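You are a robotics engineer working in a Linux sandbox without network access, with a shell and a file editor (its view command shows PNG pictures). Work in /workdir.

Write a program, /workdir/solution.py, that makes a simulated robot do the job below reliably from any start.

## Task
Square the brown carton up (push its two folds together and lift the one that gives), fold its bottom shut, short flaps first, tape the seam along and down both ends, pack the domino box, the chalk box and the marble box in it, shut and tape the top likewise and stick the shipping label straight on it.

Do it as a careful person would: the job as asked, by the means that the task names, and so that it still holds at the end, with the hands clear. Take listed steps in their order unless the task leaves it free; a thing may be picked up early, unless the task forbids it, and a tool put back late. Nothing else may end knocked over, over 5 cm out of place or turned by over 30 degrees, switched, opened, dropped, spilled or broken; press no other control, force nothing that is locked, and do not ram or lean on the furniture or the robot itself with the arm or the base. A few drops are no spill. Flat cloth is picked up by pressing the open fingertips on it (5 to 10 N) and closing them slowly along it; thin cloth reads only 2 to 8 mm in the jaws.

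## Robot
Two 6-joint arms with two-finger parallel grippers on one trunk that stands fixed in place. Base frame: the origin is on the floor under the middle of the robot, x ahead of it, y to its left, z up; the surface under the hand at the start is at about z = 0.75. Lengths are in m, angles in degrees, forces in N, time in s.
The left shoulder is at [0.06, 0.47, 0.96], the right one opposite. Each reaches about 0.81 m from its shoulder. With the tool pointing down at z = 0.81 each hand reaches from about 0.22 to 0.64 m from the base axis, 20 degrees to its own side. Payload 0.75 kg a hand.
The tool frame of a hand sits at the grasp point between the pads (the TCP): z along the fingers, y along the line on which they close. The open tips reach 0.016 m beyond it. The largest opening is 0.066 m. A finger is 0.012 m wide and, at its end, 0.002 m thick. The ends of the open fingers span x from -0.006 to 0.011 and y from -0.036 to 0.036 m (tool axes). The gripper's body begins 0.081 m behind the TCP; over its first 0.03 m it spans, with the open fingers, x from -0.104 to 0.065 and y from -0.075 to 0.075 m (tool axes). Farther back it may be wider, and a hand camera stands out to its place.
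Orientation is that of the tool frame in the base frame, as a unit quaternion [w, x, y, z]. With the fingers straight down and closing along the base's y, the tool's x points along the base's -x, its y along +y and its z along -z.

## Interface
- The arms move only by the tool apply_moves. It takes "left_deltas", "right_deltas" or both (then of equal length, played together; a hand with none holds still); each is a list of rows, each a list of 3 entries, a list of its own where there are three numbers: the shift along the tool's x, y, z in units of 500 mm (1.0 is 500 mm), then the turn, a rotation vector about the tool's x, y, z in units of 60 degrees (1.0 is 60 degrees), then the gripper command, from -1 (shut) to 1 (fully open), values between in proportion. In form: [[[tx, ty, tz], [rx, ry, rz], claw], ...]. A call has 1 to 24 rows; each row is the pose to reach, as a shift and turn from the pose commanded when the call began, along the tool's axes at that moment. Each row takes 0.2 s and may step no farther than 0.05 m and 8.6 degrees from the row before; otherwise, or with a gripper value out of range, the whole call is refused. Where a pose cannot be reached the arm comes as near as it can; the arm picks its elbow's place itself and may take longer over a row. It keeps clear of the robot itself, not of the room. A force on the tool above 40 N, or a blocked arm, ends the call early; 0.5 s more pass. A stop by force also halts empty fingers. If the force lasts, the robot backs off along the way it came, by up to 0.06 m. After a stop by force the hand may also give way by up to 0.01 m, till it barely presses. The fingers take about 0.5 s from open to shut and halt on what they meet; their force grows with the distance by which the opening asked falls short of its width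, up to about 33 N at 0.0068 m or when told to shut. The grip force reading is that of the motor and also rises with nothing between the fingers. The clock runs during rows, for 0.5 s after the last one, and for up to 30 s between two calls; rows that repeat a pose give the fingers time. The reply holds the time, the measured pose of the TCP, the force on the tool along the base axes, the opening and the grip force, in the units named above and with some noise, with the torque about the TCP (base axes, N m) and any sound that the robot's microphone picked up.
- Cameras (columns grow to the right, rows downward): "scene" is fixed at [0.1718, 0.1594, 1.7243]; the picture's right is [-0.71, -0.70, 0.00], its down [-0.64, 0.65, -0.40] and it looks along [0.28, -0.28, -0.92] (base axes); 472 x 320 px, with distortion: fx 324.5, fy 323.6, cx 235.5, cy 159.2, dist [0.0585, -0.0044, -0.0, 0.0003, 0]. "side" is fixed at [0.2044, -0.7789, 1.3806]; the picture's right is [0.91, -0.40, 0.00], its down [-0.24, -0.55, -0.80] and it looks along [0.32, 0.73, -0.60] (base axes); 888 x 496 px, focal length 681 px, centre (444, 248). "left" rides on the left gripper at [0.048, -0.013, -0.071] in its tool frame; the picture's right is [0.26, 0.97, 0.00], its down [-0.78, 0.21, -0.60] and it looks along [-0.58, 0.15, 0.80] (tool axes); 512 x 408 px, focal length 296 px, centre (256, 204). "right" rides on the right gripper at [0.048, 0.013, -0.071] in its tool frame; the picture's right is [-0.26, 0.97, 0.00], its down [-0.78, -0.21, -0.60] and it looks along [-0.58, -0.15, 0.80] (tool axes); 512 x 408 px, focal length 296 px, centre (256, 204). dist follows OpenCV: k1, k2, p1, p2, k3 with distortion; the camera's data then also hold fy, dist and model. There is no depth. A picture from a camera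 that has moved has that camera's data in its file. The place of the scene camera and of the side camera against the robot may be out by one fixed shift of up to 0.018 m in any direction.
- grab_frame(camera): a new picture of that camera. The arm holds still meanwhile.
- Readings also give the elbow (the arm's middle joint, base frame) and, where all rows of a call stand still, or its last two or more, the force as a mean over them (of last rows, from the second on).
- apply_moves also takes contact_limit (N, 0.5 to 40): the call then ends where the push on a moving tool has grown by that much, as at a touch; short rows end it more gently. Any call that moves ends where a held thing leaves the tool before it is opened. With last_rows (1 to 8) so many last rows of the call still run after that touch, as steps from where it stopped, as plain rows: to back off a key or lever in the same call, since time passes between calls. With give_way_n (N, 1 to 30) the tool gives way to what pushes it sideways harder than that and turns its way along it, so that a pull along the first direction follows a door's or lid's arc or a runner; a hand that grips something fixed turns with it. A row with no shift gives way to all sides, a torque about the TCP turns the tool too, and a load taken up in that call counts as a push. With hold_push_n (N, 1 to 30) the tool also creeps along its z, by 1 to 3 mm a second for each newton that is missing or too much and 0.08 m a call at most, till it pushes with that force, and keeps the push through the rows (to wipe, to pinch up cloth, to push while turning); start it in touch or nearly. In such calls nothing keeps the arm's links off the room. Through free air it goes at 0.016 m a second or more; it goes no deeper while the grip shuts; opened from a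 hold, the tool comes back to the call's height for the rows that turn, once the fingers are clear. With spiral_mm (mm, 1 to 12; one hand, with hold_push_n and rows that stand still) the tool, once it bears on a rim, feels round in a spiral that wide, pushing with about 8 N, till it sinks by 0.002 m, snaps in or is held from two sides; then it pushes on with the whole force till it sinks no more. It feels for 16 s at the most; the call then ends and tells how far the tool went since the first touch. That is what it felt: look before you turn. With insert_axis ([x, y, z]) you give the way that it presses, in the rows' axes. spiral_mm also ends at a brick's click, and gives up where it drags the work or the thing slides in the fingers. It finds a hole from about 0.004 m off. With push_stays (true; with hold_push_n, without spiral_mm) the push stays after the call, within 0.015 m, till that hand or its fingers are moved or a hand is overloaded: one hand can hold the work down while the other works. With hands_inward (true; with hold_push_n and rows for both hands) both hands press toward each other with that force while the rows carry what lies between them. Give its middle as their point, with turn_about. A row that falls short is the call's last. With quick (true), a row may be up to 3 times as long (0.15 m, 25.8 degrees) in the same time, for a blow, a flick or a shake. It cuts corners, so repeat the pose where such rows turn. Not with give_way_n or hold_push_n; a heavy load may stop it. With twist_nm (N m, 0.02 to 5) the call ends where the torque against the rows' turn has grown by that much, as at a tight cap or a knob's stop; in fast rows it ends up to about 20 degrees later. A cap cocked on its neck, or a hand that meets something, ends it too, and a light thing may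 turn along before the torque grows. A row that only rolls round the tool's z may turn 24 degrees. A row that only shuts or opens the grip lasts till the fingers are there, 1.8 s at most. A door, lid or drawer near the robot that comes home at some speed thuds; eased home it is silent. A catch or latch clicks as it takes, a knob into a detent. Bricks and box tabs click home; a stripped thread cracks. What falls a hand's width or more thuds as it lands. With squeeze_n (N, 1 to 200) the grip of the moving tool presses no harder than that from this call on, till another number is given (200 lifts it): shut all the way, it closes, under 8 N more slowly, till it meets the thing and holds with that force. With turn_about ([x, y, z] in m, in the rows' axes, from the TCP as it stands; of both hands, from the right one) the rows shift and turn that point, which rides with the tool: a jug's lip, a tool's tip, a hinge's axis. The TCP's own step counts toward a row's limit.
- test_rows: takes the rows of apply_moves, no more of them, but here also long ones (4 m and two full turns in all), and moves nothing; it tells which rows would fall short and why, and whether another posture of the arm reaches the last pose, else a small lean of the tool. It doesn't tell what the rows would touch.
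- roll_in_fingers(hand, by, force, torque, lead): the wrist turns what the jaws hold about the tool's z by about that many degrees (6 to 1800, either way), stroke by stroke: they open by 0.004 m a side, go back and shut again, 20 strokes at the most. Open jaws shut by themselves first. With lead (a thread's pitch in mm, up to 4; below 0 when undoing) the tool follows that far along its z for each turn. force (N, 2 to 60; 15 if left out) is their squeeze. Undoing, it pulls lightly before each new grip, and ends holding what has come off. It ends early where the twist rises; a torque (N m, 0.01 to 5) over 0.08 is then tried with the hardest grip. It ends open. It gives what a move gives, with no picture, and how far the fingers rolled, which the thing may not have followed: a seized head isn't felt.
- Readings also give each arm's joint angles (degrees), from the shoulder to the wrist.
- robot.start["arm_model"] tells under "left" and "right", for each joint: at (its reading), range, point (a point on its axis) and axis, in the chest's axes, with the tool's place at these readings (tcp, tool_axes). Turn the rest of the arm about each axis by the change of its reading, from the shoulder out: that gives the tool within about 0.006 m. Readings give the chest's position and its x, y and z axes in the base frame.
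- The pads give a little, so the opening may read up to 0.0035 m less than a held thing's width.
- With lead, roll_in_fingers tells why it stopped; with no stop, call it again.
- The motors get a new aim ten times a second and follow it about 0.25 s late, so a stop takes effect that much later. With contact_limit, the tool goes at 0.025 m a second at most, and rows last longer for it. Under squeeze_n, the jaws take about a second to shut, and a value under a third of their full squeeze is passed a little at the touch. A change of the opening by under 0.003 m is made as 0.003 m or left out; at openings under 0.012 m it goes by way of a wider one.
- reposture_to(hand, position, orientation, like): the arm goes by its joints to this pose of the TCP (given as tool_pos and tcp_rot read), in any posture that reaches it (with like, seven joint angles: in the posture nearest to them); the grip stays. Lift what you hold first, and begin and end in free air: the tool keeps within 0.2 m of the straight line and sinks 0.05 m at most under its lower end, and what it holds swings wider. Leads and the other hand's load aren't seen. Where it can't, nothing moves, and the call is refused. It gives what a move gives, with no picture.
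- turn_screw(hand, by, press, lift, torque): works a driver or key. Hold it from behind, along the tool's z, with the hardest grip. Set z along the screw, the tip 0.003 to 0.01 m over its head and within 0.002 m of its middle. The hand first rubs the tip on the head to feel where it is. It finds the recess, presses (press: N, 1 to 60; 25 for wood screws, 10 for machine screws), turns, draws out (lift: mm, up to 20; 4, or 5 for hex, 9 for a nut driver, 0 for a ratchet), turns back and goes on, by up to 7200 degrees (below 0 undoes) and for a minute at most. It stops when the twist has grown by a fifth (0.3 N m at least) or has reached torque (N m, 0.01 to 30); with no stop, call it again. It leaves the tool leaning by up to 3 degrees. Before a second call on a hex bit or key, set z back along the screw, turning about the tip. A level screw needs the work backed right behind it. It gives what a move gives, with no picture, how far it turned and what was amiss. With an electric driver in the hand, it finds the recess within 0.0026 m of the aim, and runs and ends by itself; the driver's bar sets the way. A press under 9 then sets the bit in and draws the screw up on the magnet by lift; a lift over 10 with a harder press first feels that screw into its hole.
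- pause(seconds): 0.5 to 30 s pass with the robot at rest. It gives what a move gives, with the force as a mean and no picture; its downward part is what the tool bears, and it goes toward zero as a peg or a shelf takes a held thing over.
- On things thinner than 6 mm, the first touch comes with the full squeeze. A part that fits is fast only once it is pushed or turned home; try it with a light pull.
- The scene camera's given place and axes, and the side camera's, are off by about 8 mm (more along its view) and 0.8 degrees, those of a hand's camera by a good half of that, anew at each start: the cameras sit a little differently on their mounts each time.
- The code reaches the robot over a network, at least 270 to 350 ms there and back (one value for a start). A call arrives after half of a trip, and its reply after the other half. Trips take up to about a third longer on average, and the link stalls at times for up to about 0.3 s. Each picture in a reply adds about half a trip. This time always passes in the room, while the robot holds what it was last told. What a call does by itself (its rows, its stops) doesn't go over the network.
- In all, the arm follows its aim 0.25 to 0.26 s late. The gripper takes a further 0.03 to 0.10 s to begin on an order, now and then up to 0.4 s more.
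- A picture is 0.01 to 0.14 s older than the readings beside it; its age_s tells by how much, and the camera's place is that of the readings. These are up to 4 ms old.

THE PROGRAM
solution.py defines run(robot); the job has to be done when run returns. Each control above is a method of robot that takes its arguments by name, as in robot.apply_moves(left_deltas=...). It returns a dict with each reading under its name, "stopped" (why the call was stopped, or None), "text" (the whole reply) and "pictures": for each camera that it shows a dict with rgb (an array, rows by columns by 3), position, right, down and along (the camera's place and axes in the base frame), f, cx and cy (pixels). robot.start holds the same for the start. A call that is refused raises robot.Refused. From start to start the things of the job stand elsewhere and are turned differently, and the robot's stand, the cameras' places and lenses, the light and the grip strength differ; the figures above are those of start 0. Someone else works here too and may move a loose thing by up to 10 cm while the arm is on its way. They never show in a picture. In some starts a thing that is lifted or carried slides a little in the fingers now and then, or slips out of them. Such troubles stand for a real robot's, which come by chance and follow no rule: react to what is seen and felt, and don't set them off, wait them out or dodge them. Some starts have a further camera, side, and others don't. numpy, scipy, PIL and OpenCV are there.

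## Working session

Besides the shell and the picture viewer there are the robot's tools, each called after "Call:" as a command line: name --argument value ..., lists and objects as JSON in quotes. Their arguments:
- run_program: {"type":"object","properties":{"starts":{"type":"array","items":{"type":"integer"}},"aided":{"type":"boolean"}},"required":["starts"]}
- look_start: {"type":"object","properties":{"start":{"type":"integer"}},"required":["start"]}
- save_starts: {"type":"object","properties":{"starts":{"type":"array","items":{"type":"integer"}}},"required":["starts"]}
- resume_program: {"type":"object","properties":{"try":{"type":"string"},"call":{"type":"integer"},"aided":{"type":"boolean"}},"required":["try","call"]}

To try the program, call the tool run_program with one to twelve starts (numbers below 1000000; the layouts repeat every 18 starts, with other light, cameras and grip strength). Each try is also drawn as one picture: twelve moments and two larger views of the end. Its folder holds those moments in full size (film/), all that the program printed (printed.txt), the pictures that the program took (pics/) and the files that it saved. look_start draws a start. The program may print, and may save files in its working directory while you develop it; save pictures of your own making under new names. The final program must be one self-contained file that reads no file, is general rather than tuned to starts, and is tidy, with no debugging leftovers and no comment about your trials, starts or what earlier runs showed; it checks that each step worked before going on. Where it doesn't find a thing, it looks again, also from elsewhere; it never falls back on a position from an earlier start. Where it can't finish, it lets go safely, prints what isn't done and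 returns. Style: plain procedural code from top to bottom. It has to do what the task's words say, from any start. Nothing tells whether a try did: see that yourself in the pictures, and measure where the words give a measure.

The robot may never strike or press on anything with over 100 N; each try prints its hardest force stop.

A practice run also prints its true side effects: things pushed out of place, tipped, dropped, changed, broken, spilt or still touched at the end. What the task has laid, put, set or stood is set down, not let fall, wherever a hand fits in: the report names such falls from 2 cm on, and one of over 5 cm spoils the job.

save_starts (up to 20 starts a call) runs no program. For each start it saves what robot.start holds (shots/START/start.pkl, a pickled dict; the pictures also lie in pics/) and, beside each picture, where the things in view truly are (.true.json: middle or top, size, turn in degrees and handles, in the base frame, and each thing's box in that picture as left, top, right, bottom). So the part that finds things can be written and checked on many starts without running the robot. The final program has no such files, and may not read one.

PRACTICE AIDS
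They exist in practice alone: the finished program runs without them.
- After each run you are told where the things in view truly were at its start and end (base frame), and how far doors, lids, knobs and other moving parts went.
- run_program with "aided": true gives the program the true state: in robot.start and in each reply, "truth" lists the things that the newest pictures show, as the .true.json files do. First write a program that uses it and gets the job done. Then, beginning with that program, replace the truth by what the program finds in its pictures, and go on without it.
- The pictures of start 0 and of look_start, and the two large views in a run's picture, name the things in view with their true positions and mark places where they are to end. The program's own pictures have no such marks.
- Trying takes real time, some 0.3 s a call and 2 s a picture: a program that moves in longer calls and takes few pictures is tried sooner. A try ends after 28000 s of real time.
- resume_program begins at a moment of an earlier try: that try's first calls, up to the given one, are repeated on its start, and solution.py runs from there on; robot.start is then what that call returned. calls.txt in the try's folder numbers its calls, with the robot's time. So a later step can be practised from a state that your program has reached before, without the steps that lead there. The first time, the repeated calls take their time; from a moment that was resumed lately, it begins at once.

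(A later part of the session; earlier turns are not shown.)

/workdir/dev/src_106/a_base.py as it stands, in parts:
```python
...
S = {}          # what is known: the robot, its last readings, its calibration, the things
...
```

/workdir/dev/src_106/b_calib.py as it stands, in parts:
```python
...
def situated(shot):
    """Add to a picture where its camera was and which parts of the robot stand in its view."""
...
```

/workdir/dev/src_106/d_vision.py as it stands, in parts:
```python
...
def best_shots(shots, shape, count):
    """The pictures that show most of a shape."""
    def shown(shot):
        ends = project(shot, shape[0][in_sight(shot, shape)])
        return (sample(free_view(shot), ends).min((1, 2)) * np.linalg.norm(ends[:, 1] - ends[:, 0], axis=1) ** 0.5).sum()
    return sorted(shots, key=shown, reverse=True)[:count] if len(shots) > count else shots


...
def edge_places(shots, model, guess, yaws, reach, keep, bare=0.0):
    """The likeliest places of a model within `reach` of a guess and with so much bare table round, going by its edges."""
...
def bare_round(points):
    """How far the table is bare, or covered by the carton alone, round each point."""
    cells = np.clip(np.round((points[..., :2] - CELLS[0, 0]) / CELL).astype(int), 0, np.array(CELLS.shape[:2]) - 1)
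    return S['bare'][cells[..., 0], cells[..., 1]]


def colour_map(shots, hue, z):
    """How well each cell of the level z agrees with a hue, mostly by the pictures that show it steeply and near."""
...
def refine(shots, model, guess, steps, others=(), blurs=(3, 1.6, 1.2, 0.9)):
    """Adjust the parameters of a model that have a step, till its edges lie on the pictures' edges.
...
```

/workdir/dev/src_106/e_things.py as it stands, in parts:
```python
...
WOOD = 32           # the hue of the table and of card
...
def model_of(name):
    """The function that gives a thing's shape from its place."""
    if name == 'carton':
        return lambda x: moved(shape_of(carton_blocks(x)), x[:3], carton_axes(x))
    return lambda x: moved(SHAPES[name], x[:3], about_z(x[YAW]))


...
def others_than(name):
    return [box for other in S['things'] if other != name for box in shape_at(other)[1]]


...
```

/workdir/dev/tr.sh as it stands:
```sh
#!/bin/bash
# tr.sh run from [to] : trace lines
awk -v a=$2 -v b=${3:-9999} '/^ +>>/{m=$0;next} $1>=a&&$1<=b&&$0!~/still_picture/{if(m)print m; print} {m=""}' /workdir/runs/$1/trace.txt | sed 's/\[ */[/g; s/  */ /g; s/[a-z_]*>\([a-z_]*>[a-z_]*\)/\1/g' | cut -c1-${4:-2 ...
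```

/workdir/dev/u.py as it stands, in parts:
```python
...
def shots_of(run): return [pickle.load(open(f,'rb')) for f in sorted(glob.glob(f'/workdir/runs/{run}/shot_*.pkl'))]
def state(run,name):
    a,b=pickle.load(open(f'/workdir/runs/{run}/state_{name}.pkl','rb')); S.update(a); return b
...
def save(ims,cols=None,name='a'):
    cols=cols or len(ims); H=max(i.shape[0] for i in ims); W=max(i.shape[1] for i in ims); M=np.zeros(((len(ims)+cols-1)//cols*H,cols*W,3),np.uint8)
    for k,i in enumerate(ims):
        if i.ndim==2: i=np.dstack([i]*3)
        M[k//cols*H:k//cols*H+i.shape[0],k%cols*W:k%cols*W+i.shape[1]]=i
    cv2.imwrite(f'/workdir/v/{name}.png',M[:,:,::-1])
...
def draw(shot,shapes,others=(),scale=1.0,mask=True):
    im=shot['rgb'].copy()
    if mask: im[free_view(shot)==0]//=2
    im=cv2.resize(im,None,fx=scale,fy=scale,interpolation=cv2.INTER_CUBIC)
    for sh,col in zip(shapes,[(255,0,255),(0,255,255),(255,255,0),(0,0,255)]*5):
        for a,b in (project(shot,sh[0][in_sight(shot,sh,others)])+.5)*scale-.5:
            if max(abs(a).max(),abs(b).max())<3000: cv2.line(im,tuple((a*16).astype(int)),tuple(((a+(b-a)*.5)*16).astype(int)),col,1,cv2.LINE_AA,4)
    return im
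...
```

```bash
cd /workdir && cat src/d_vision.py src/e_things.py; cat dev/u.py
```

```text
# ---------------------------------------------------------------- fitting shapes to pictures

def line_edges(*corners, piece=0.02):
    """A chain of straight lines cut into short pieces: an array of (start, end)."""
    chains = [np.linspace(a, b, int(norm(np.subtract(b, a)) / piece + 0.7) + 1) for a, b in zip(corners, corners[1:])]
    return np.concatenate([np.stack([chain[:-1], chain[1:]], 1) for chain in chains])


def ring_edges(centre, radius, count, first=0, last=360):
    points = centre + radius * np.array([heading(a) for a in np.linspace(first, last, count + 1)])
    return np.stack([points[:-1], points[1:]], 1)


def block_edges(box):
    centre, R, half = box
    pieces = []
    for k in range(3):
        line = np.linspace(-half[k], half[k], int(half[k] * 100 + 0.63) + 1)[:, None] * R[:, k]
        for i, j in ((1, 1), (1, -1), (-1, 1), (-1, -1)):
            points = centre + line + i * half[k - 1] * R[:, k - 1] + j * half[k - 2] * R[:, k - 2]
            pieces.append(np.stack([points[:-1], points[1:]], 1))
    return np.concatenate(pieces)


def shape_of(blocks):
    """A shape is an array of edge pieces with a list of the blocks that fill it."""
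    return np.concatenate([block_edges(box) for box in blocks]), list(blocks)


def moved(shape, p, R):
    return p + shape[0] @ R.T, [(p + R @ centre, R @ axes, half) for centre, axes, half in shape[1]]


def hidden(eye, points, blocks):
    """Which points are hidden from the eye by the blocks."""
    out = np.zeros(len(points), bool)
    for centre, R, half in blocks:
        start, way = (eye - centre) @ R, (points - eye) @ R + 1e-9
        a, b = (0.0004 - half - start) / way, (half - 0.0004 - start) / way
        near, far = np.minimum(a, b).max(1), np.maximum(a, b).min(1)
        out |= (near < far) & (near < 1) & (far > 0)
    return out


def free_view(shot):
    """The pixels of a picture that show neither the hand's own fingers, nor the other arm, nor a load."""
    if 'free' not in shot:
        free = np.zeros(shot['rgb'].shape[:2], np.uint8)
        free[3:-3, 3:-3] = 1
        for points in shot['masks']:
            points = points[(points - shot['p']) @ shot['R'][:, 2] > 0.008]
            if len(points) > 2:
                hull = cv2.convexHull(np.clip(project(shot, points), -3000, 3000).astype(np.int32))
                cv2.fillConvexPoly(free, hull, 0)
                cv2.polylines(free, [hull], True, 0, 16)
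        shot['free'] = free
    return shot['free']


def slopes(shot, blur):
    """The colour steps across the picture's columns and rows, as relative changes."""
    level = np.log(shot['rgb'].astype(np.float32) + 25)
    level = cv2.GaussianBlur(level + 1.5 * (level - level.mean(2, keepdims=True)), (0, 0), blur)
    return [cv2.Sobel(level, cv2.CV_32F, *way, ksize=1) * 1.25 * (blur + 0.5) for way in ((1, 0), (0, 1))]


def sample(image, pixels):
    flat = pixels.reshape(-1, 2).astype(np.float32)
    padded = np.resize(flat, (len(flat) // 1000 + 1, 1000, 2))
    values = cv2.remap(image, padded, None, cv2.INTER_LINEAR).reshape(padded.size // 2, -1)
    return values[:len(flat)].reshape(pixels.shape[:-1] + values.shape[1:])


def edge_strength(shot, steps, ends, samples=4, most=1.0):
    """How clearly each piece with these ends (..., 2, 2) lies on an edge of the picture, and how much it counts."""
    along = ends[..., 1, :] - ends[..., 0, :]
    length = np.linalg.norm(along, axis=-1) + 1e-6
    pixels = ends[..., :1, :] + (np.arange(samples)[:, None] + 0.5) / samples * along[..., None, :]
    right, down = (sample(image, pixels).mean(-2) for image in steps)
    step = np.linalg.norm(right * along[..., 1:] - down * along[..., :1], axis=-1) / length
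    seen = sample(free_view(shot), pixels).min((-1, -2)) * np.minimum(length / 10, 1)
    return (np.log1p(np.minimum(step, most) / 0.03) - 0.7) * seen, seen


def in_sight(shot, shape, others=()):
    middle = shape[0].mean(1)
    return ~hidden(shot['p'], middle, [*shape[1], *others]) & ((middle - shot['p']) @ shot['R'][:, 2] > 0.03)


def best_shots(shots, shape, count):
    """The pictures that show most of a shape."""
    def shown(shot):
        ends = project(shot, shape[0][in_sight(shot, shape)])
        return (sample(free_view(shot), ends).min((1, 2)) * np.linalg.norm(ends[:, 1] - ends[:, 0], axis=1) ** 0.5).sum()
    return sorted(shots, key=shown, reverse=True)[:count] if len(shots) > count else shots


def distinct(found, keep, angle):
    """The best few places out of (score, x, y, yaw) that differ from each other."""
    best = []
    for _, x, y, yaw in sorted(found, reverse=True):
        if len(best) < keep and all(np.hypot(x - b[0], y - b[1]) > 0.025 or abs(wrap(yaw - b[2])) > angle for b in best):
            best.append((x, y, yaw))
    return best


def edge_places(shots, model, guess, yaws, reach, keep, bare=0.0):
    """The likeliest places of a model within `reach` of a guess and with so much bare table round, going by its edges."""
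    line = np.arange(-reach, reach + 0.001, 0.008)
    grid = np.stack(np.meshgrid(line, line, [0], indexing='ij'), -1).reshape(-1, 3)
    grid = grid[bare_round(guess[:3] + grid) >= bare] if bare else grid
    steps, found = [slopes(shot, 3.5) for shot in shots], []
    for yaw in yaws:
        shape, score = model(np.r_[guess[:3], yaw, guess[4:]]), np.zeros(len(grid))
        for shot, step in zip(shots, steps):
            seen = in_sight(shot, shape)
            pieces = shape[0][seen][::1 + seen.sum() // 90]
            if len(pieces):
                ends = project(shot, grid[:, None, None] + pieces).astype(np.float32)
                score += edge_strength(shot, step, ends, 1, 0.25)[0].sum(1) * seen.sum() / len(pieces)
        found += [(score[k], *(guess[:2] + grid[k, :2]), yaw) for k in np.argsort(-score)[:12]]
    return [np.r_[x, y, guess[2], yaw, guess[4:]] for x, y, yaw in distinct(found, keep, 14)]


def coloured(shot, hue):
    """How well each pixel agrees with a hue in degrees, or with white for None."""
    tone, depth, light = np.moveaxis(cv2.cvtColor(shot['rgb'].astype(np.float32) / 255, cv2.COLOR_RGB2HSV), 2, 0)
    if hue is None:
        return ramp(depth, 0.22, 0.12) * ramp(light - max(0.55, 0.75 * np.percentile(light, 85)), 0, 0.15)
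    width = 20 if abs(wrap(hue - 20)) < 30 else 32
    return ramp(np.abs(wrap(tone - hue)), width, width / 2) * ramp(depth, 0.12, 0.22) * ramp(light, 0.1, 0.2)


CELL = 0.004
CELLS = np.stack(np.meshgrid(np.arange(0.1, 0.9, CELL), np.arange(-0.85, 0.65, CELL), indexing='ij'), -1)


def bare_round(points):
    """How far the table is bare, or covered by the carton alone, round each point."""
    cells = np.clip(np.round((points[..., :2] - CELLS[0, 0]) / CELL).astype(int), 0, np.array(CELLS.shape[:2]) - 1)
    return S['bare'][cells[..., 0], cells[..., 1]]


def colour_map(shots, hue, z):
    """How well each cell of the level z agrees with a hue, mostly by the pictures that show it steeply and near."""
    points = np.dstack([CELLS, np.full(CELLS.shape[:2], z)])
    total, count = np.zeros(CELLS.shape[:2]), np.full(CELLS.shape[:2], 0.15)
    for shot in shots:
        pixels = project(shot, points)
        sight = points - shot['p']
        seen = sample(free_view(shot), pixels)[..., 0] * (sight @ shot['R'][:, 2] > 0.03)
        seen = seen * sight[..., 2] ** 2 / (sight ** 2).sum(-1) ** 2
        total, count = total + seen * sample(coloured(shot, hue), pixels)[..., 0], count + seen
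    return total / count


def colour_places(shots, hue, z, patches, yaws, keep):
    """The likeliest (x, y, yaw) of a thing whose top at the level z has patches (x, y, length, width) of a hue."""
    picture_of, found = colour_map(shots, hue, z), []
    line = np.arange(-55, 56) * CELL
    around = np.stack(np.meshgrid(line, line, indexing='ij'), -1)
    for yaw in yaws:
        local = around @ about_z(yaw)[:2, :2]
        outside = np.array([(np.abs(local - patch[:2]) - np.divide(patch[2:], 2)).max(-1) for patch in patches])
        inner, rim = outside.min(0) < 0, (outside.min(0) > 0.014) & (outside[0] < 0.034)
        score = cv2.filter2D(picture_of, -1, inner / inner.sum() - 2.5 * rim / rim.sum(), borderType=cv2.BORDER_CONSTANT)
        peaks = (score > 0.12) & (score == cv2.dilate(score, np.ones((9, 9), np.uint8)))
        found += [(value, *cell, yaw) for value, cell in zip(score[peaks], CELLS[peaks])]
    return distinct(found, keep, 180)


def refine(shots, model, guess, steps, others=(), blurs=(3, 1.6, 1.2, 0.9)):
    """Adjust the parameters of a model that have a step, till its edges lie on the pictures' edges.

    Gives the parameters, the edges' mean strength and their total strength."""
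    x, steps = np.array(guess, float), np.diag(steps)[np.nonzero(steps)]
    random, size = np.random.default_rng(0), len(steps)
    for blur in blurs:
        shape, offsets, tables, weights, rates = model(x), np.arange(-15, 16) * blur * 0.4, [], [], []
        changed = np.array([model(x + step)[0].mean(1) for step in steps])
        for shot in shots:
            seen = in_sight(shot, shape, others)
            ends = project(shot, shape[0][seen])
            normal = (ends[:, 1] - ends[:, 0])[:, ::-1] * [1, -1]
            normal /= np.linalg.norm(normal, axis=1)[:, None] + 1e-9
            table, weight = edge_strength(shot, slopes(shot, blur), ends[:, None] + offsets[:, None, None] * normal[:, None, None])
            rate_of = ((project(shot, changed[:, seen]) - project(shot, shape[0][seen].mean(1))) * normal).sum(-1)
            used = weight[:, 15] > 0
            tables, weights, rates = tables + [table[used]], weights + [weight[used, 15]], rates + [rate_of[:, used]]
        table, rates, kept = np.vstack(tables), np.hstack(rates) / (blur * 0.4), np.zeros((1, size))
        for spread in (blur + 1.5) * 0.82 ** np.arange(20):
            moves = (random.uniform(size=(160, size)) < 3 / size) * random.normal(0, spread, (160, size))
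            trials = np.vstack([kept, kept[random.integers(len(kept), size=160)] + moves])
            at = np.clip(15 + trials @ rates, 0, 29.999)
            row, low = np.arange(len(table)), at.astype(int)
            total = (table[row, low] * (1 + low - at) + table[row, low + 1] * (at - low)).sum(1)
            order = np.argsort(0.02 * (trials ** 2).sum(1) - total)
            kept = trials[order[:2 + int(4 * spread)]]
        x = x + kept[0] @ steps
    return x, float(total[order[0]] / max(np.hstack(weights).sum(), 12)), float(total[order[0]])


# ---------------------------------------------------------------- the things of the job

BOARD = 0.006       # the thickness of the boards that things lie on
TABLE_BEFORE_STAND = 0.44       # how far the table reaches toward the robot from the leaflet's stand
WOOD = 32           # the hue of the table and of card
ITEMS = {'domino box': (0.14, 0.05, 0.034), 'chalk box': (0.09, 0.054, 0.028), 'marble box': (0.055, 0.055, 0.045)}
LABEL = np.array([0.057, 0.038, 0.075])         # half its length, half its width, its height on the feeder
ROLL, ROLLER, HANDLE = np.array([[0, 0, 0.029], [0.104, -0.06, 0.029], [-0.127, -0.0255, 0.029]])      # on the lying gun


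def rectangle(x0, x1, y0, y1, z):
    return line_edges((x0, y0, z), (x1, y0, z), (x1, y1, z), (x0, y1, z), (x0, y0, z))


SHAPES = {name: shape_of([block(Z * size[2] / 2, size)]) for name, size in ITEMS.items()}
SHAPES['label'] = (np.concatenate([rectangle(-LABEL[0], LABEL[0], -LABEL[1], LABEL[1], LABEL[2]),
                                   rectangle(-0.024, 0.082, -0.057, 0.057, 0.073)[::2]]
                                  + [line_edges((x, y * 0.039, 0.074), (x, y * 0.049, 0.074))
                                     for x in (-0.0325, -0.025) for y in (1, -1)]),
                   [block([0.03, 0, 0.0365], [0.106, 0.116, 0.073]), block([-0.028, 0, 0.072], [0.058, 0.076, 0.002])])
SHAPES['gun'] = (np.concatenate([block_edges(block(HANDLE, [0.13, 0.0215, 0.027])), ring_edges(ROLL + Z * 0.023, 0.0545, 24),
                                 ring_edges(ROLL + Z * 0.023, 0.038, 20), ring_edges(ROLLER + Z * 0.023, 0.013, 8)]),
                 [block(HANDLE, [0.13, 0.0215, 0.027]), block(ROLLER - Z * 0.004, [0.026, 0.026, 0.05])]
                 + [block(ROLL - Z * 0.004, [0.1, 0.042, 0.05], about_z(a)) for a in (0, 45, 90, 135)])
SHAPES['stand'] = shape_of([block(about_y(30) @ [0.002, 0, 0.1535], [0.004, 0.425, 0.307], about_y(30))])
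TOPS = {        # hue, height, patches of that hue, the turn after which these look alike, and after which the thing does
    'domino box': (124, 0.034, [(0, 0, 0.14, 0.05)], 180, 180),
    'chalk box': (214, 0.028, [(0, 0, 0.09, 0.054)], 180, 180),
    'marble box': (272, 0.045, [(0, 0, 0.055, 0.055)], 90, 90),
    'label': (None, LABEL[2], [(0, 0, 0.114, 0.076)], 180, 360),
    'gun': (0, 0.047, [(0, 0, 0.068, 0.068), (*HANDLE[:2], 0.13, 0.024)], 360, 360)}

# A thing's place is (x, y, z, yaw). The carton's goes on: pitch, roll, the angle between its walls, and the
# angles of its flaps (near, far, left, right; upper end first), counted inward from straight.
YAW, PITCH, TILT, SHEAR, NEAR, FAR, LEFT, RIGHT = range(3, 11)
LONG, WIDE, HIGH, FLAP, CARD = 0.11, 0.075, 0.0505, 0.075, 0.0035        # the first three are halves


def carton_axes(x):
    return about_z(x[YAW]) @ about_y(x[PITCH]) @ turn(X * x[TILT])


def carton_blocks(x):
    """Four walls and eight flaps about the carton's middle, with x along the long walls and z along the folds."""
    side = heading(180 - x[SHEAR])
    out = np.cross(side, Z)
    walls, flaps = [], []
    for end in (1, -1):
        for middle, normal, half, high in ((-X * LONG, -out, WIDE, HIGH - CARD), (X * LONG, out, WIDE, HIGH - CARD),
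                                           (side * WIDE, Y, LONG, HIGH), (-side * WIDE, -Y, LONG, HIGH)):
            middle, along, angle = middle + normal * CARD / 2, np.cross(Z, normal), x[NEAR + len(flaps)]
            way = end * Z * cosd(angle) - normal * sind(angle)
            flaps.append(block(middle + end * Z * high + way * FLAP / 2, [CARD, 2 * half - 0.003, FLAP],
                               np.column_stack([np.cross(along, way), along, way])))
            walls.append(block(middle, [CARD, 2 * half, 2 * high], np.column_stack([normal, along, Z])))
    return walls[:4] + flaps


def model_of(name):
    """The function that gives a thing's shape from its place."""
    if name == 'carton':
        return lambda x: moved(shape_of(carton_blocks(x)), x[:3], carton_axes(x))
    return lambda x: moved(SHAPES[name], x[:3], about_z(x[YAW]))


def shape_at(name):
    return model_of(name)(S['things'][name])


def others_than(name):
    return [box for other in S['things'] if other != name for box in shape_at(other)[1]]


def best_fit(name, shots, guesses, steps):
    """The fit with most edge strength from several guesses: place, mean strength, total strength."""
    model, others = model_of(name), others_than(name)
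    fits = [refine(best_shots(shots, model(guess), 6), model, guess, steps, others, (3, 1.6)) for guess in guesses]
    if not fits:
        return None, 0, 0
    x = max(fits, key=lambda fit: fit[1] * fit[2])[0]
    return refine(best_shots(shots, model(x), 6), model, x, steps, others, (1.6, 1.2, 0.9))


def likeliest(name, shots):
    """The likeliest place of a box, the label or the gun in pictures, with its edges' mean and total strength."""
    hue, top, patches, alike, same = TOPS[name]
    z = S['things'][name][2] if name in S['things'] else S['table'] + BOARD
    model, guesses = model_of(name), [S['things'][name]] if name in S['things'] else []
    for x, y, yaw in colour_places(shots, hue, z + top, patches, range(0, alike, 10), 3):
        for guess in np.array([[x, y, z, yaw + more] for more in range(0, same, alike)]):
            guesses += edge_places(best_shots(shots, model(guess), 4), model, guess, guess[YAW] + np.arange(-24, 25, 4), 0.008, 2)
    return best_fit(name, shots, guesses, [0.001, 0.001, 0.0005, 0.8])


def locate(name, shots):
    """True, with its place noted, if a box, the label or the gun shows clearly in the pictures."""
    x, strength, total = likeliest(name, shots)
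    if strength > 1.9 and total > 30:
        S['things'][name] = x
        return True
    return False
import os,sys
for f in sorted(os.listdir('/workdir/src')):
    if f.endswith('.py') and f[0]!='z': exec(open('/workdir/src/'+f).read())
import pickle,glob
np.set_printoptions(precision=4, suppress=True, linewidth=170)
def A(*v): return np.array(v,float)
def shots_of(run): return [pickle.load(open(f,'rb')) for f in sorted(glob.glob(f'/workdir/runs/{run}/shot_*.pkl'))]
def state(run,name):
    a,b=pickle.load(open(f'/workdir/runs/{run}/state_{name}.pkl','rb')); S.update(a); return b
def rect(s,O,a,b,na,nb,res):
    i,j=np.meshgrid(np.arange(na),np.arange(nb)); m=project(s,O+i[...,None]*res*a+j[...,None]*res*b).astype(np.float32)
    return cv2.remap(s['rgb'],m[...,0],m[...,1],cv2.INTER_CUBIC)
def save(ims,cols=None,name='a'):
    cols=cols or len(ims); H=max(i.shape[0] for i in ims); W=max(i.shape[1] for i in ims); M=np.zeros(((len(ims)+cols-1)//cols*H,cols*W,3),np.uint8)
    for k,i in enumerate(ims):
        if i.ndim==2: i=np.dstack([i]*3)
        M[k//cols*H:k//cols*H+i.shape[0],k%cols*W:k%cols*W+i.shape[1]]=i
    cv2.imwrite(f'/workdir/v/{name}.png',M[:,:,::-1])
import json
def layout(k):
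    T={}
    for f in sorted(glob.glob(f'/workdir/shots/{k}/pics/*.true.json')):
        for t in json.load(open(f))['things']: T.setdefault(t['name'],t)
    return T
def draw(shot,shapes,others=(),scale=1.0,mask=True):
    im=shot['rgb'].copy()
    if mask: im[free_view(shot)==0]//=2
    im=cv2.resize(im,None,fx=scale,fy=scale,interpolation=cv2.INTER_CUBIC)
    for sh,col in zip(shapes,[(255,0,255),(0,255,255),(255,255,0),(0,0,255)]*5):
        for a,b in (project(shot,sh[0][in_sight(shot,sh,others)])+.5)*scale-.5:
            if max(abs(a).max(),abs(b).max())<3000: cv2.line(im,tuple((a*16).astype(int)),tuple(((a+(b-a)*.5)*16).astype(int)),col,1,cv2.LINE_AA,4)
    return im
def finger_masks(s):
    p,R=s['tool']; f=FINGER+[0,s['gap']/2,0]; return [p+f@R.T,p+(f*[1,-1,1])@R.T]
```

```bash
cd /workdir && cat src/b_calib.py; ls runs/107_start71; cat dev/q30.py; ls dev | tr '\n' ' '; df -h /workdir | tail -1; ls runs | wc -l
```

```text
# ---------------------------------------------------------------- cameras and their calibration

SURVEY = {
    'left': [[67, 0, 110, -21, 75, 52], [67, -5, 112, -21, 53, 111], [38, 30, 58, 7, 93, 89],
             [0, 19, 117, 78, 80, 24], [33, 6, 128, 97, 45, 23], [-9, 8, 131, 79, 69, -12],
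             [38, 29, 65, 18, 89, -50], [18, 15, 82, 14, 88, -94], [72, 0, 109, -34, 90, -26]],
    'right': [[39, 21, 68, 5, 102, 79], [56, 8, 102, -24, 70, 96], [53, -16, 121, 26, 43, 61],
              [72, 6, 117, -42, 93, 9], [71, 8, 119, -56, 70, -5], [24, 19, 83, 14, 80, -82],
              [37, 34, 45, 3, 115, -58], [-2, 26, 107, 72, 85, -4], [-19, -6, 133, 56, 65, 3]]}


def begin(robot):
    S.update(robot=robot, read=robot.start, table=0.75, things={}, heard='')
    for hand in HANDS:
        p, R = read_pose(hand)
        shot = robot.start['pictures'][hand]
        Rc = Rotation.from_matrix(np.column_stack([shot['right'], shot['down'], shot['along']])).as_matrix()
        S[hand] = dict(offset=np.zeros(6), friction=np.ones(6), grip=1.0,
                       mount=(R.T @ (shot['position'] - p), R.T @ Rc))
    for hand in HANDS:
        empty(hand)
        sync(hand)


def camera_pose(hand, q, mount):
    p, R = forward(hand, q)
    return p + R @ mount[0], R @ mount[1]


def picture(hand):
    """A picture from a hand, with its camera's calibrated place."""
    shot = call('grab_frame', camera=hand)['pictures'][hand]
    return situated(dict(rgb=np.asarray(shot['rgb'], np.uint8), f=shot['f'], c=np.array([shot['cx'], shot['cy']]) - 0.5,
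                         hand=hand, q=read_joints(hand), other=read_joints(OTHER[hand]), gap=gap(hand)))


def situated(shot):
    """Add to a picture where its camera was and which parts of the robot stand in its view."""
    hand, other = shot['hand'], OTHER[shot['hand']]
    q = shot['q'] + S[hand]['offset']
    shot['p'], shot['R'] = camera_pose(hand, q, S[hand]['mount'])
    shot['tool'] = p, R = forward(hand, q)
    finger = np.vstack([FINGER, FINGER_ROOT]) + [0, shot['gap'] / 2, 0]
    elbow, wrist, p2, R2 = links(other, shot['other'] + S[other]['offset'])
    ball = 0.05 * np.vstack([np.eye(3), -np.eye(3)])
    points = p2 + gripper_points(0.05) @ R2.T
    shot['masks'] = [p + finger @ R.T, p + finger * [1, -1, 1] @ R.T, points[:2 * len(FINGER)], points[2 * len(FINGER):],
                     np.vstack([wrist + ball, elbow + ball])]
    shot['masks'] += [at + S[h]['load'] @ axes.T for h, at, axes in ((hand, p, R), (other, p2, R2)) if S[h]['load'] is not None]
    return shot


def project(shot, points):
    local = (np.asarray(points, float) - shot['p']) @ shot['R']
    return shot['c'] + shot['f'] * local[..., :2] / np.maximum(local[..., 2:], 1e-3)


def rays(shot, pixels):
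    flat = (np.asarray(pixels, float) - shot['c']) / shot['f']
    return np.concatenate([flat, np.ones(flat.shape[:-1] + (1,))], -1) @ shot['R'].T


def on_level(shot, pixels, z):
    d = rays(shot, pixels)
    return shot['p'] + d * ((z - shot['p'][2]) / np.minimum(d[..., 2], -1e-3))[..., None]


def feature_tracks(shots):
    """Spots of texture seen in three or more pictures: picture index, spot index, pixel, first guess of the spots."""
    sift = cv2.SIFT_create(2500, contrastThreshold=0.01)
    found = []
    for shot in shots:
        keys, words = sift.detectAndCompute(cv2.cvtColor(shot['rgb'], cv2.COLOR_RGB2GRAY), None)
        pixels = np.array([key.pt for key in keys]) - 0.25
        spots = on_level(shot, pixels, 0.76)
        keep = (spots[:, 0] > 0.15) & (spots[:, 0] < 1.0) & (np.abs(spots[:, 1]) < 0.7)
        found.append((pixels[keep], words[keep], spots[keep]))
    group = {}
    for i, (pa, wa, sa) in enumerate(found):
        for j, (pb, wb, sb) in enumerate(found[:i]):
            pairs = np.array([(m[0].queryIdx, m[0].trainIdx) for m in cv2.BFMatcher().knnMatch(wa, wb, k=2)
                              if len(m) == 2 and m[0].distance < 0.78 * m[1].distance], int).reshape(-1, 2)
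            a, b = pairs.T
            pairs = pairs[(np.linalg.norm(sa[a] - sb[b], axis=1) < 0.13) & (np.linalg.norm(pa[a] - pb[b], axis=1) > 4)]
            if len(pairs) < 12:
                continue
            _, good = cv2.findEssentialMat((pa[pairs[:, 0]] - shots[i]['c']) / shots[i]['f'],
                                           (pb[pairs[:, 1]] - shots[j]['c']) / shots[j]['f'],
                                           np.eye(3), cv2.RANSAC, 0.999, 1 / shots[i]['f'])
            if good is not None and (good > 0).sum() >= 12:
                for a, b in pairs[good.ravel() > 0]:
                    joined = group.get((i, a), {(i, a)}) | group.get((j, b), {(j, b)})
                    group.update({member: joined for member in joined})
    tracks = sorted({tuple(sorted(t)) for t in group.values() if len(t) >= 3 and len({i for i, _ in t}) == len(t)})
    if len(tracks) < 60:
        raise Failed('too little texture on the table to calibrate the arms')
    return (np.array([i for t in tracks for i, _ in t]), np.array([n for n, t in enumerate(tracks) for _ in t]),
            np.array([found[i][0][k] for t in tracks for i, k in t]),
            np.array([np.median([found[i][2][k] for i, k in t], axis=0) for t in tracks]))


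def corrected(hand, x):
    """Joint offsets and camera mount of one hand out of the vector of both hands' corrections."""
    x = x[:12] if hand == 'left' else x[12:]
    return x[:6], (S[hand]['mount'][0] + x[6:9] / 1000, S[hand]['mount'][1] @ turn(x[9:]))


def adjust(shots, tracks):
    """Bundle adjustment of the joint offsets, the camera mounts and the spots."""
    view, spot, pixels, first = tracks
    spread = np.array([2, 1, 1, 4, 2, 4, 5, 5, 5, 0.5, 0.5, 0.5] * 2)
    centre, focal = np.array([s['c'] for s in shots])[view], np.array([s['f'] for s in shots])[view, None]

    def misses(x, spots):
        fixes = {hand: corrected(hand, x) for hand in HANDS}
        places = [camera_pose(s['hand'], s['q'] + fixes[s['hand']][0], fixes[s['hand']][1]) for s in shots]
        local = np.einsum('nij,ni->nj', np.array([R for _, R in places])[view],
                          spots[spot] - np.array([p for p, _ in places])[view])
        return centre + focal * local[:, :2] / local[:, 2:] - pixels

    x, spots = np.zeros(24), first.copy()
    for k in range(24):
        r = misses(x, spots)
        weight = 2 / np.sqrt(1 + (r ** 2).sum(1) / max(0.7, 30 * 0.75 ** k) ** 2)[:, None, None]
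        Jx = np.stack([(misses(x + d, spots) - r) / 1e-4 for d in np.eye(24) * 1e-4], -1) * weight
        Js = np.stack([(misses(x, spots + d) - r) / 1e-6 for d in np.eye(3) * 1e-6], -1) * weight
        hold = 1 / (0.03 if k < 6 else 0.2) ** 2
        D, B, g = np.tile(np.eye(3) * hold, (len(spots), 1, 1)), np.zeros((len(spots), 3, 24)), (spots - first) * hold
        np.add.at(D, spot, np.einsum('nki,nkj->nij', Js, Js))
        np.add.at(B, spot, np.einsum('nki,nkj->nij', Js, Jx))
        np.add.at(g, spot, np.einsum('nki,nk->ni', Js, r * weight[..., 0]))
        D = np.linalg.inv(D)
        A = np.einsum('nki,nkj->ij', Jx, Jx) + np.diag(spread ** -2) - np.einsum('nki,nkj->ij', B, D @ B)
        step = -np.linalg.solve(A, np.einsum('nki,nk->i', Jx, r * weight[..., 0]) + x / spread ** 2
                                - np.einsum('nki,nk->i', D @ B, g))
        x = x + step
        spots = spots - np.einsum('nij,nj->ni', D, g + B @ step)
    if np.median(np.linalg.norm(misses(x, spots), axis=1)) > 1.2:
        raise Failed('the pictures do not agree, so the arms are not calibrated')
    return x


def calibrate():
    """Look at the table from many sides and work out the true joint angles and camera places."""
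    shots, lags = [], {hand: [] for hand in HANDS}
    for k in range(len(SURVEY['left'])):
        play({hand: joint_track(hand, [np.array(SURVEY[hand][k], float)], 1.0, 0.04) for hand in HANDS})
        call('pause', seconds=0.5)
        for hand in HANDS:
            arm = S[hand]
            lags[hand].append((trailing(hand, arm['aim'], arm['way']) - trailing(hand, arm['aim'], 0 * arm['way']),
                               arm['aim'] - joints(hand)))
            shots.append(picture(hand))
    x = adjust(shots, feature_tracks(shots))
    for hand in HANDS:
        arm = S[hand]
        given, short = np.moveaxis(np.array(lags[hand]), 1, 0)
        arm['friction'] = 1 + (given * short).sum(0) / ((given ** 2).sum(0) + 0.4)
        arm['offset'], arm['mount'] = corrected(hand, x)
        arm['aim'] = arm['aim'] + arm['offset']
    for shot in shots[-2:]:
        free = free_view(dict(situated(shot), masks=shot['masks'][:2]))
        S[shot['hand']]['view'] = dict(f=shot['f'], c=shot['c'], free=free)
    return [situated(shot) for shot in shots]
calls.txt
film
film.png
log.txt
marks.txt
pics
printed.txt
shot_005.pkl
shot_006.pkl
shot_009.pkl
shot_010.pkl
shot_013.pkl
shot_014.pkl
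shot_017.pkl
shot_018.pkl
shot_021.pkl
shot_022.pkl
shot_025.pkl
shot_026.pkl
shot_029.pkl
shot_030.pkl
shot_033.pkl
shot_034.pkl
shot_037.pkl
shot_038.pkl
shot_042.pkl
shot_044.pkl
shot_047.pkl
shot_050.pkl
shot_054.pkl
shot_059.pkl
shot_061.pkl
solution.py
state_failed.pkl
state_survey1.pkl
trace.txt
exec(open('/workdir/dev/u.py').read())
run=sys.argv[1]; ns=list(map(int,sys.argv[3:])); name=sys.argv[2]
state(run,'survey1'); ims=[]
for s in shots_of(run):
    if s['n'] in ns:
        S['things']=s['things']; ims.append(draw(s,[shape_at(name)] if name in S['things'] else []))
        print(s['n'],s['hand'],np.round(s['p'],3),np.round(S['things'].get(name,0),3))
save(ims,min(3,len(ims)) if len(ims)!=4 else 2)
NOTES.md all.txt ba1.py ba2.py ba3.py crop.py dbg.py dbg_old.py design.py dry.py e1.py e10.py e11.py e12.py e13.py e14.py e15.py e16.py e17.py e18.py e19.py e2.py e20.py e21.py e22.py e23.py e24.py e25.py e26.py e27.py e28.py e29.py e3.py e30.py e31.py e32.py e33.py e34.py e35.py e36.py e37.py e38.py e39.py e4.py e40.py e41.py e42.py e43.py e44.py e45.py e46.py e47.py e48.py e49.py e5.py e50.py e51.py e52.py e53.py e54.py e55.py e56.py e57.py e58.py e59.py e6.py e60.py e61.py e62.py e63.py e64.py e65.py e66.py e67.py e68.py e69.py e69d.py e7.py e70.py e71.py e72.py e73.py e8.py e9.py ed.py final.sh full.py g1.py g2.py gunba.pkl gunba2.pkl gunfits.pkl gunshots.pkl gunshots2.pkl kin.py lay.py lg.sh lib0.py mk.sh mocks.py mont.py mosaic0.py p1.py p2.py p3.py q1.py q10.py q11.py q12.py q13.py q14.py q15.py q16.py q2.py q20.py q21.py q22.py q23.py q24.py q25.py q26.py q27.py q28.py q29.py q3.py q30.py q31.py q32.py q33.py q34.py q35.py q36.py q37.py q38.py q39.py q4.py q5.py q6.py q7.py q8.py q9.py sm.sh src_077 src_084 src_087 src_092 src_097 src_101 src_106 t.py tg.sh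 tr.sh u.py vis0.py whole_tail.py /dev/vda        252G  8.5G   73G  11% /
171
```

```bash
cd /workdir && cat > dev/q40.py <<'E'
exec(open('/workdir/dev/u.py').read())
run=sys.argv[1]
D=state(run,'survey1'); shots=[situated(s) for s in shots_of(run)[:18]]
for s in shots: s.pop('free',None)
found=S['things']['carton'].copy(); print({k:np.round(v[:4],3) for k,v in S['things'].items()})
m=colour_map(shots,WOOD,S['table'])
g=np.r_[0.42, -0.18, S['table'] + 0.006, 90, 0, 90, 2, np.zeros(8)]
model=model_of('carton'); del S['things']['carton']
places=edge_places(best_shots(shots, model(g), 5), model, g, range(48, 136, 6), 0.18, 8, 0.085)
for p in places:
    f=refine(best_shots(shots, model(p), 6), model, p, [0.001, 0.001, 0, 0.3] + [0] * 11, others_than('carton'), (3, 1.6)); print(np.round(p[:4],3),np.round(f[0][:4],3),round(f[1],2),round(f[2]),np.round(bare_round(f[0][:3]),3))
tr=np.r_[eval(sys.argv[2]),found[2],eval(sys.argv[3]),found[4:]]
f=refine(best_shots(shots, model(tr), 6), model, tr, [0.001, 0.001, 0, 0.3] + [0] * 11, others_than('carton'), (3, 1.6)); print('true',np.round(f[0][:4],3),f[1:],bare_round(tr[:3]))
ims=[draw(s,[model(found),model(f[0])]) for s in best_shots(shots,model(tr),4)]
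ims.append(cv2.resize((m[::-1,::-1]*255).astype(np.uint8),None,fx=1.35,fy=1.35)); ims.append(cv2.resize(np.clip(S['bare'][::-1,::-1]*2000,0,255).astype(np.uint8),None,fx=1.35,fy=1.35))
save(ims,3)
E
python dev/q40.py 107_start71 "(.345,-.271)" 97
```

```text
{'domino box': array([ 0.246,  0.068,  0.756, 90.58 ]), 'chalk box': array([ 0.337,  0.048,  0.757, 97.972]), 'marble box': array([ 0.336,  0.158,  0.756, 11.547]), 'label': array([0.461, 0.08 , 0.757, 3.368]), 'gun': array([  0.393,  -0.56 ,   0.756, 369.453]), 'stand': array([ 0.611, -0.26 ,  0.75 ,  1.364]), 'carton': array([ 0.322, -0.116,  0.756, 96.42 ])}
[ 0.392 -0.096  0.756 96.   ] [ 0.401 -0.113  0.756 94.142] 0.71 615 0.107
[ 0.32  -0.12   0.756 96.   ] [ 0.322 -0.119  0.756 94.49 ] 1.04 870 0.107
[  0.4    -0.112   0.756 132.   ] [  0.407  -0.098   0.756 129.164] 0.42 382 0.092
[ 0.4   -0.12   0.756 96.   ] [ 0.39  -0.11   0.756 97.98 ] 0.74 635 0.103
[ 0.304 -0.112  0.756 48.   ] [ 0.291 -0.106  0.756 49.225] 0.54 462 0.092
[  0.376  -0.104   0.756 132.   ] [  0.363  -0.089   0.756 136.798] 0.57 524 0.08
[ 0.272 -0.104  0.756 48.   ] [ 0.267 -0.099  0.756 56.848] 0.59 499 0.084
[ 0.376 -0.112  0.756 48.   ] [ 0.379 -0.091  0.756 47.713] 0.47 403 0.08
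true [ 0.336 -0.275  0.756 97.305] (1.5159951534790748, 1492.4862299522838) 0.16808009
```

View /workdir/v/a.png

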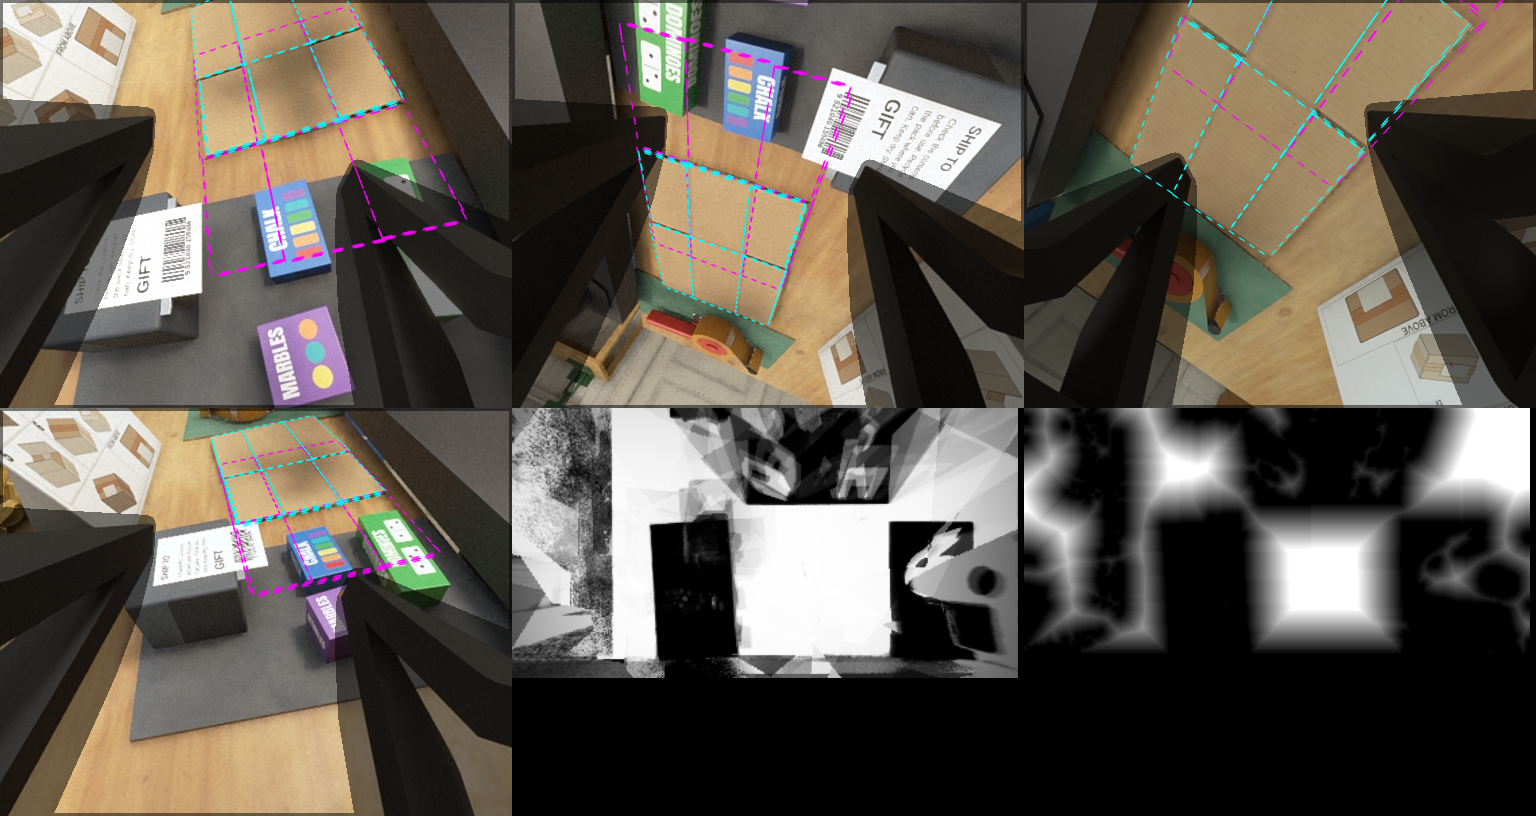

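```bash
cd /workdir && bash dev/tr.sh 107_start82 39 103 250; cat runs/107_start82/log.txt | cut -c1-250
```

```text
39 t=72 g>square_upg>open_cartong>slide_flatcome_to_folds>travel L [481 34 841] e[-2 2 -1] F[-8 10 0] g0.0 | C[426 -152 756] y72.4 up[0 0 90] th2 
40 t=76 g>square_upg>open_cartong>slide_flatcome_to_folds>travel R [373 -350 844] e[1 0 1] F[-4 -2 1] g30.0 | C[426 -152 756] y72.4 up[0 0 90] th2 
45 t=82 g>square_upg>open_cartong>slide_flat>come_to_folds L [488 32 784] e[-1 1 0] F[-3 3 1] g0.0 R [369 -347 786] e[2 0 1] F[2 0 3] g30.0 | C[426 -152 756] y72.4 up[0 0 90] th2 
46 t=84 g>square_upg>open_cartong>slide_flat>come_to_folds L [487 33 770] e[-1 2 -2] F[-12 12 10] g0.0 R [369 -346 774] e[1 1 1] F[2 0 3] g30.0 | C[426 -152 756] y72.4 up[0 0 90] th2 
47 t=86 g>square_upg>open_cartong>slide_flat L [489 32 770] e[0 1 -2] F[2 0 2] g0.0 R [374 -331 777] e[0 -2 1] F[-7 -7 2] g30.0 | C[427 -147 756] y72.4 up[0 0 90] th2 
48 t=88 g>square_upg>open_cartong>slide_flat L [491 34 770] e[2 3 -3] F[5 6 -4] g0.0 R [376 -329 780] e[3 0 0] F[-1 -9 -5] g30.1 | C[429 -145 758] y72.5 up[0 0 90] th2 
49 t=92 g>square_upg>open_cartong>slide_flat>sweep L [420 0 775] e[2 1 2] F[-5 15 -2] g0.0 R [424 -380 781] e[3 -1 0] F[-5 -9 2] g30.1 | C[417 -187 761] y-89.5 up[0 0 89] th2 
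50 t=94 g>square_upg>open_cartong>slide_flat>leave_folds L [418 0 778] e[0 -2 4] F[3 -3 -3] g0.0 R [423 -382 780] e[1 0 -2] F[6 1 -3] g30.0 | C[416 -187 756] y-89.4 up[0 0 90] th2 
51 t=95 g>square_upg>open_cartong>slide_flat>leave_folds L [419 11 782] e[1 -1 4] F[7 -11 -3] g0.0 R [424 -391 787] e[2 1 0] F[6 2 -3] g30.0 | C[416 -187 756] y-89.4 up[0 0 90] th2 
52 t=97 g>square_upg>open_cartong>slide_flat>leave_folds L [417 21 841] e[-1 0 2] F[4 -6 -2] g0.0 R [422 -399 847] e[1 1 0] F[-1 0 -4] g30.0 | C[416 -187 756] y-89.4 up[0 0 90] th2 
53 t=98 g>square_upg>open_cartoncome_to_folds>travel L [422 10 844] e[1 0 3] F[9 -9 -1] g0.0 | C[416 -187 756] y-89.4 up[0 0 90] th2 
54 t=99 g>square_upg>open_cartoncome_to_folds>travel R [422 -393 844] e[1 -1 1] F[-6 -2 2] g30.0 | C[416 -187 756] y-89.4 up[0 0 90] th2 
59 t=105 g>square_upg>open_carton>come_to_folds L [420 9 782] e[0 1 -1] F[1 -2 1] g0.0 R [422 -394 787] e[1 0 2] F[1 1 2] g30.0 | C[416 -187 756] y-89.4 up[0 0 90] th2 
60 t=107 g>square_upg>open_carton>come_to_folds L [418 10 771] e[-1 2 0] F[-2 4 13] g0.0 R [422 -393 777] e[2 1 4] F[-3 0 12] g29.5 | C[416 -187 756] y-89.4 up[0 0 90] th2 
61 t=109 g>square_upg>open_cartong>folds_give><>spare L [420 9 772] e[0 1 1] F[-5 9 10] g0.0 R [422 -375 777] e[1 0 0] F[-5 -5 2] g30.0 | C[415 -181 756] y-88.9 up[0 0 90] th2 
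62 t=110 g>square_upg>open_cartong>folds_give><>spare L [421 8 771] e[2 0 0] F[-8 16 9] g0.0 R [422 -376 780] e[1 -1 0] F[1 -8 -5] g30.0 | C[415 -182 758] y-88.8 up[0 0 89] th2 
63 t=112 g>square_upg>open_cartong>folds_give><>spare L [422 7 771] e[3 0 0] F[5 6 7] g0.0 R [421 -376 785] e[1 -2 -1] F[0 -12 -5] g30.0 | C[414 -183 760] y-88.8 up[-1 0 89] th2 
64 t=113 g>square_upg>open_cartong>folds_give><>spare L [422 8 771] e[3 0 0] F[1 13 2] g0.0 R [422 -376 787] e[1 -2 -1] F[0 -15 -5] g30.0 | C[415 -182 761] y-88.8 up[-1 0 89] th2 
65 t=114 g>square_upg>open_cartong>folds_give><>spare L [422 8 771] e[2 0 0] F[2 14 -2] g0.0 R [422 -375 790] e[1 -1 -1] F[2 -17 -6] g30.0 | C[415 -182 762] y-88.8 up[-2 0 88] th2 
66 t=117 g>square_upg>open_cartong>folds_give>spare L [424 9 772] e[4 -1 2] F[8 12 -1] g0.0 R [422 -375 790] e[1 -1 0] F[2 -20 -3] g30.0 | C[416 -182 763] y-88.9 up[0 0 90] th7 
67 t=119 g>square_upg>open_cartong>folds_give><>spare L [424 9 772] e[5 1 1] F[-8 24 7] g0.0 R [424 -371 810] e[3 -1 1] F[-1 -17 -3] g30.0 | C[417 -179 773] y-88.7 up[0 0 90] th15 
68 t=122 g>square_upg>open_cartong>folds_give><>spare L [424 9 772] e[5 1 1] F[-6 21 4] g0.0 R [424 -365 828] e[3 -1 2] F[-1 -15 -3] g30.1 | C[417 -177 782] y-88.7 up[0 0 90] th22 
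69 t=124 g>square_upg>open_cartong>folds_give><>spare L [424 9 771] e[5 1 -1] F[-7 25 0] g0.0 R [424 -357 843] e[3 0 3] F[-1 -14 1] g30.1 | C[417 -174 788] y-88.7 up[0 0 90] th28 
70 t=129 g>square_upg>open_carton>sweep L [427 -44 771] e[5 4 -2] F[2 9 2] g0.0 R [422 -307 923] e[1 1 2] F[-5 -9 14] g30.0 | C[418 -180 830] y-89.0 up[2 0 88] th82 
71 t=130 g>square_upg>open_carton>shift L [423 -43 782] e[2 3 -3] F[8 -5 -7] g0.0 | C[417 -180 835] y-88.9 up[4 0 86] th84 
72 t=132 g>square_upg>open_carton L [421 -50 825] e[0 0 -1] F[7 -6 -6] g0.0 | C[417 -183 857] y-88.7 up[16 0 74] th96 
 > ['stopped in row 3 (right hand): the force on the tool passed its limit at 40 N (the readings are from after the stop); the commanded pose is now the measured one'] [[45, 47, 76, 66, 37, -94], [36, 23, 90, -22, 85, 132]]
73 t=134 g>square_upg>open_carton>sweep L [423 -44 828] e[1 -19 5] F[-6 6 1] g0.0 R [422 -295 922] e[0 -49 8] F[2 1 1] g30.0 | C[417 -171 828] y-88.8 up[0 0 90] th84 
74 t=135 g>square_upg>open_cartonsweep>sync>reposture | C[418 -171 828] y-88.9 up[0 0 90] th83 
75 t=136 g>square_upg>open_cartonsweep>sync>reposture | C[418 -171 828] y-88.9 up[0 0 90] th83 
76 t=138 g>square_upg>open_carton>leave_wall L [422 31 988] e[-1 0 1] F[-2 0 -2] g0.0 | C[418 -171 828] y-88.8 up[0 0 90] th83 
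77 t=141 g>square_upg>open_carton>sweep R [422 -220 897] e[0 -7 -2] F[-8 -16 12] g30.4 | C[414 -64 814] y-86.7 up[0 0 90] th53 
78 t=145 g>square_upg>open_carton | C[414 -63 814] y-86.5 up[0 0 90] th54 
79 t=149 g>square_upg>open_carton>sweep R [421 -377 915] e[0 2 1] F[7 4 -1] g30.0 | C[415 -77 801] y-86.8 up[0 0 90] th39 
80 t=150 g>square_upg>open_carton>shift R [421 -378 983] e[0 1 -1] F[0 0 -3] g30.0 | C[415 -77 801] y-86.7 up[0 0 90] th39 
81 t=154 g>square_upsee_carton>look>travel L [297 53 966] e[2 -1 1] F[5 -5 -3] g65.8 | C[415 -77 801] y-86.8 up[0 0 90] th39 
84 t=159 g>square_upsee_carton>look>travel R [383 -287 1121] e[0 -1 -1] F[7 1 2] g66.0 | C[415 -77 801] y-86.8 up[0 0 90] th39 
87 t=165 g>square_upsee_carton>look>travel R [185 -209 956] e[0 0 -1] F[-1 6 -1] g66.0 | C[415 -77 801] y-86.8 up[0 0 90] th39 
90 t=177 g>square_upsee_carton>look>travel R [324 -213 1142] e[-2 0 -2] F[-4 -3 -4] g66.0 | C[415 -77 801] y-86.8 up[0 0 90] th39 
93 t=186 g>square_upsee_carton>look>travel L [286 70 971] e[1 0 1] F[5 -5 -2] g65.8 | C[415 -77 801] y-86.7 up[0 0 90] th39 
96 t=203 g>square_upsee_carton>look>travel R [408 -524 888] e[1 -1 0] F[1 -1 2] g66.0 | C[415 -77 801] y-86.8 up[0 0 90] th39 
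99 t=207 let_go>lift_off L [286 71 1030] e[1 1 -1] F[-1 0 -4] g65.8 | C[415 -77 801] y-86.8 up[0 0 90] th39 
100 t=210 park>travel L [278 367 1006] e[0 -2 0] F[2 -2 -4] g65.8 | C[414 -77 801] y-86.8 up[0 0 90] th39 
101 t=213 let_go>lift_off R [407 -524 947] e[0 -1 -1] F[0 0 -5] g66.0 | C[415 -77 801] y-86.8 up[0 0 90] th39 
102 t=218 park>travel R [284 -373 985] e[7 -5 -21] F[6 1 2] g66.0 | C[414 -77 801] y-86.8 up[0 0 90] th39 
103 t=220 park>travel R [279 -369 1005] e[1 0 -1] F[5 2 2] g66.0 | C[414 -77 801] y-86.8 up[0 0 90] th39 
38 survey [ 431 -154  760] [73  0 90  2  0  0  0  0] C[ 426 -152  756] y72.4 up[ 0  0 90] th2 
52 slide_flat [ 0.421 -0.194  0.76  90.   ] [ 421 -188  760] [90  0 90  2  0  0  0  0] C[ 416 -187  756] y-89.4 up[ 0  0 90] th2 
69 folds_give (True, (0, 16, 0), 20)
80 open_carton [ 421 -197  829] [90  0 90 72  0  0  0  0] C[415 -77 801] y-86.7 up[ 0  0 90] th39 
```

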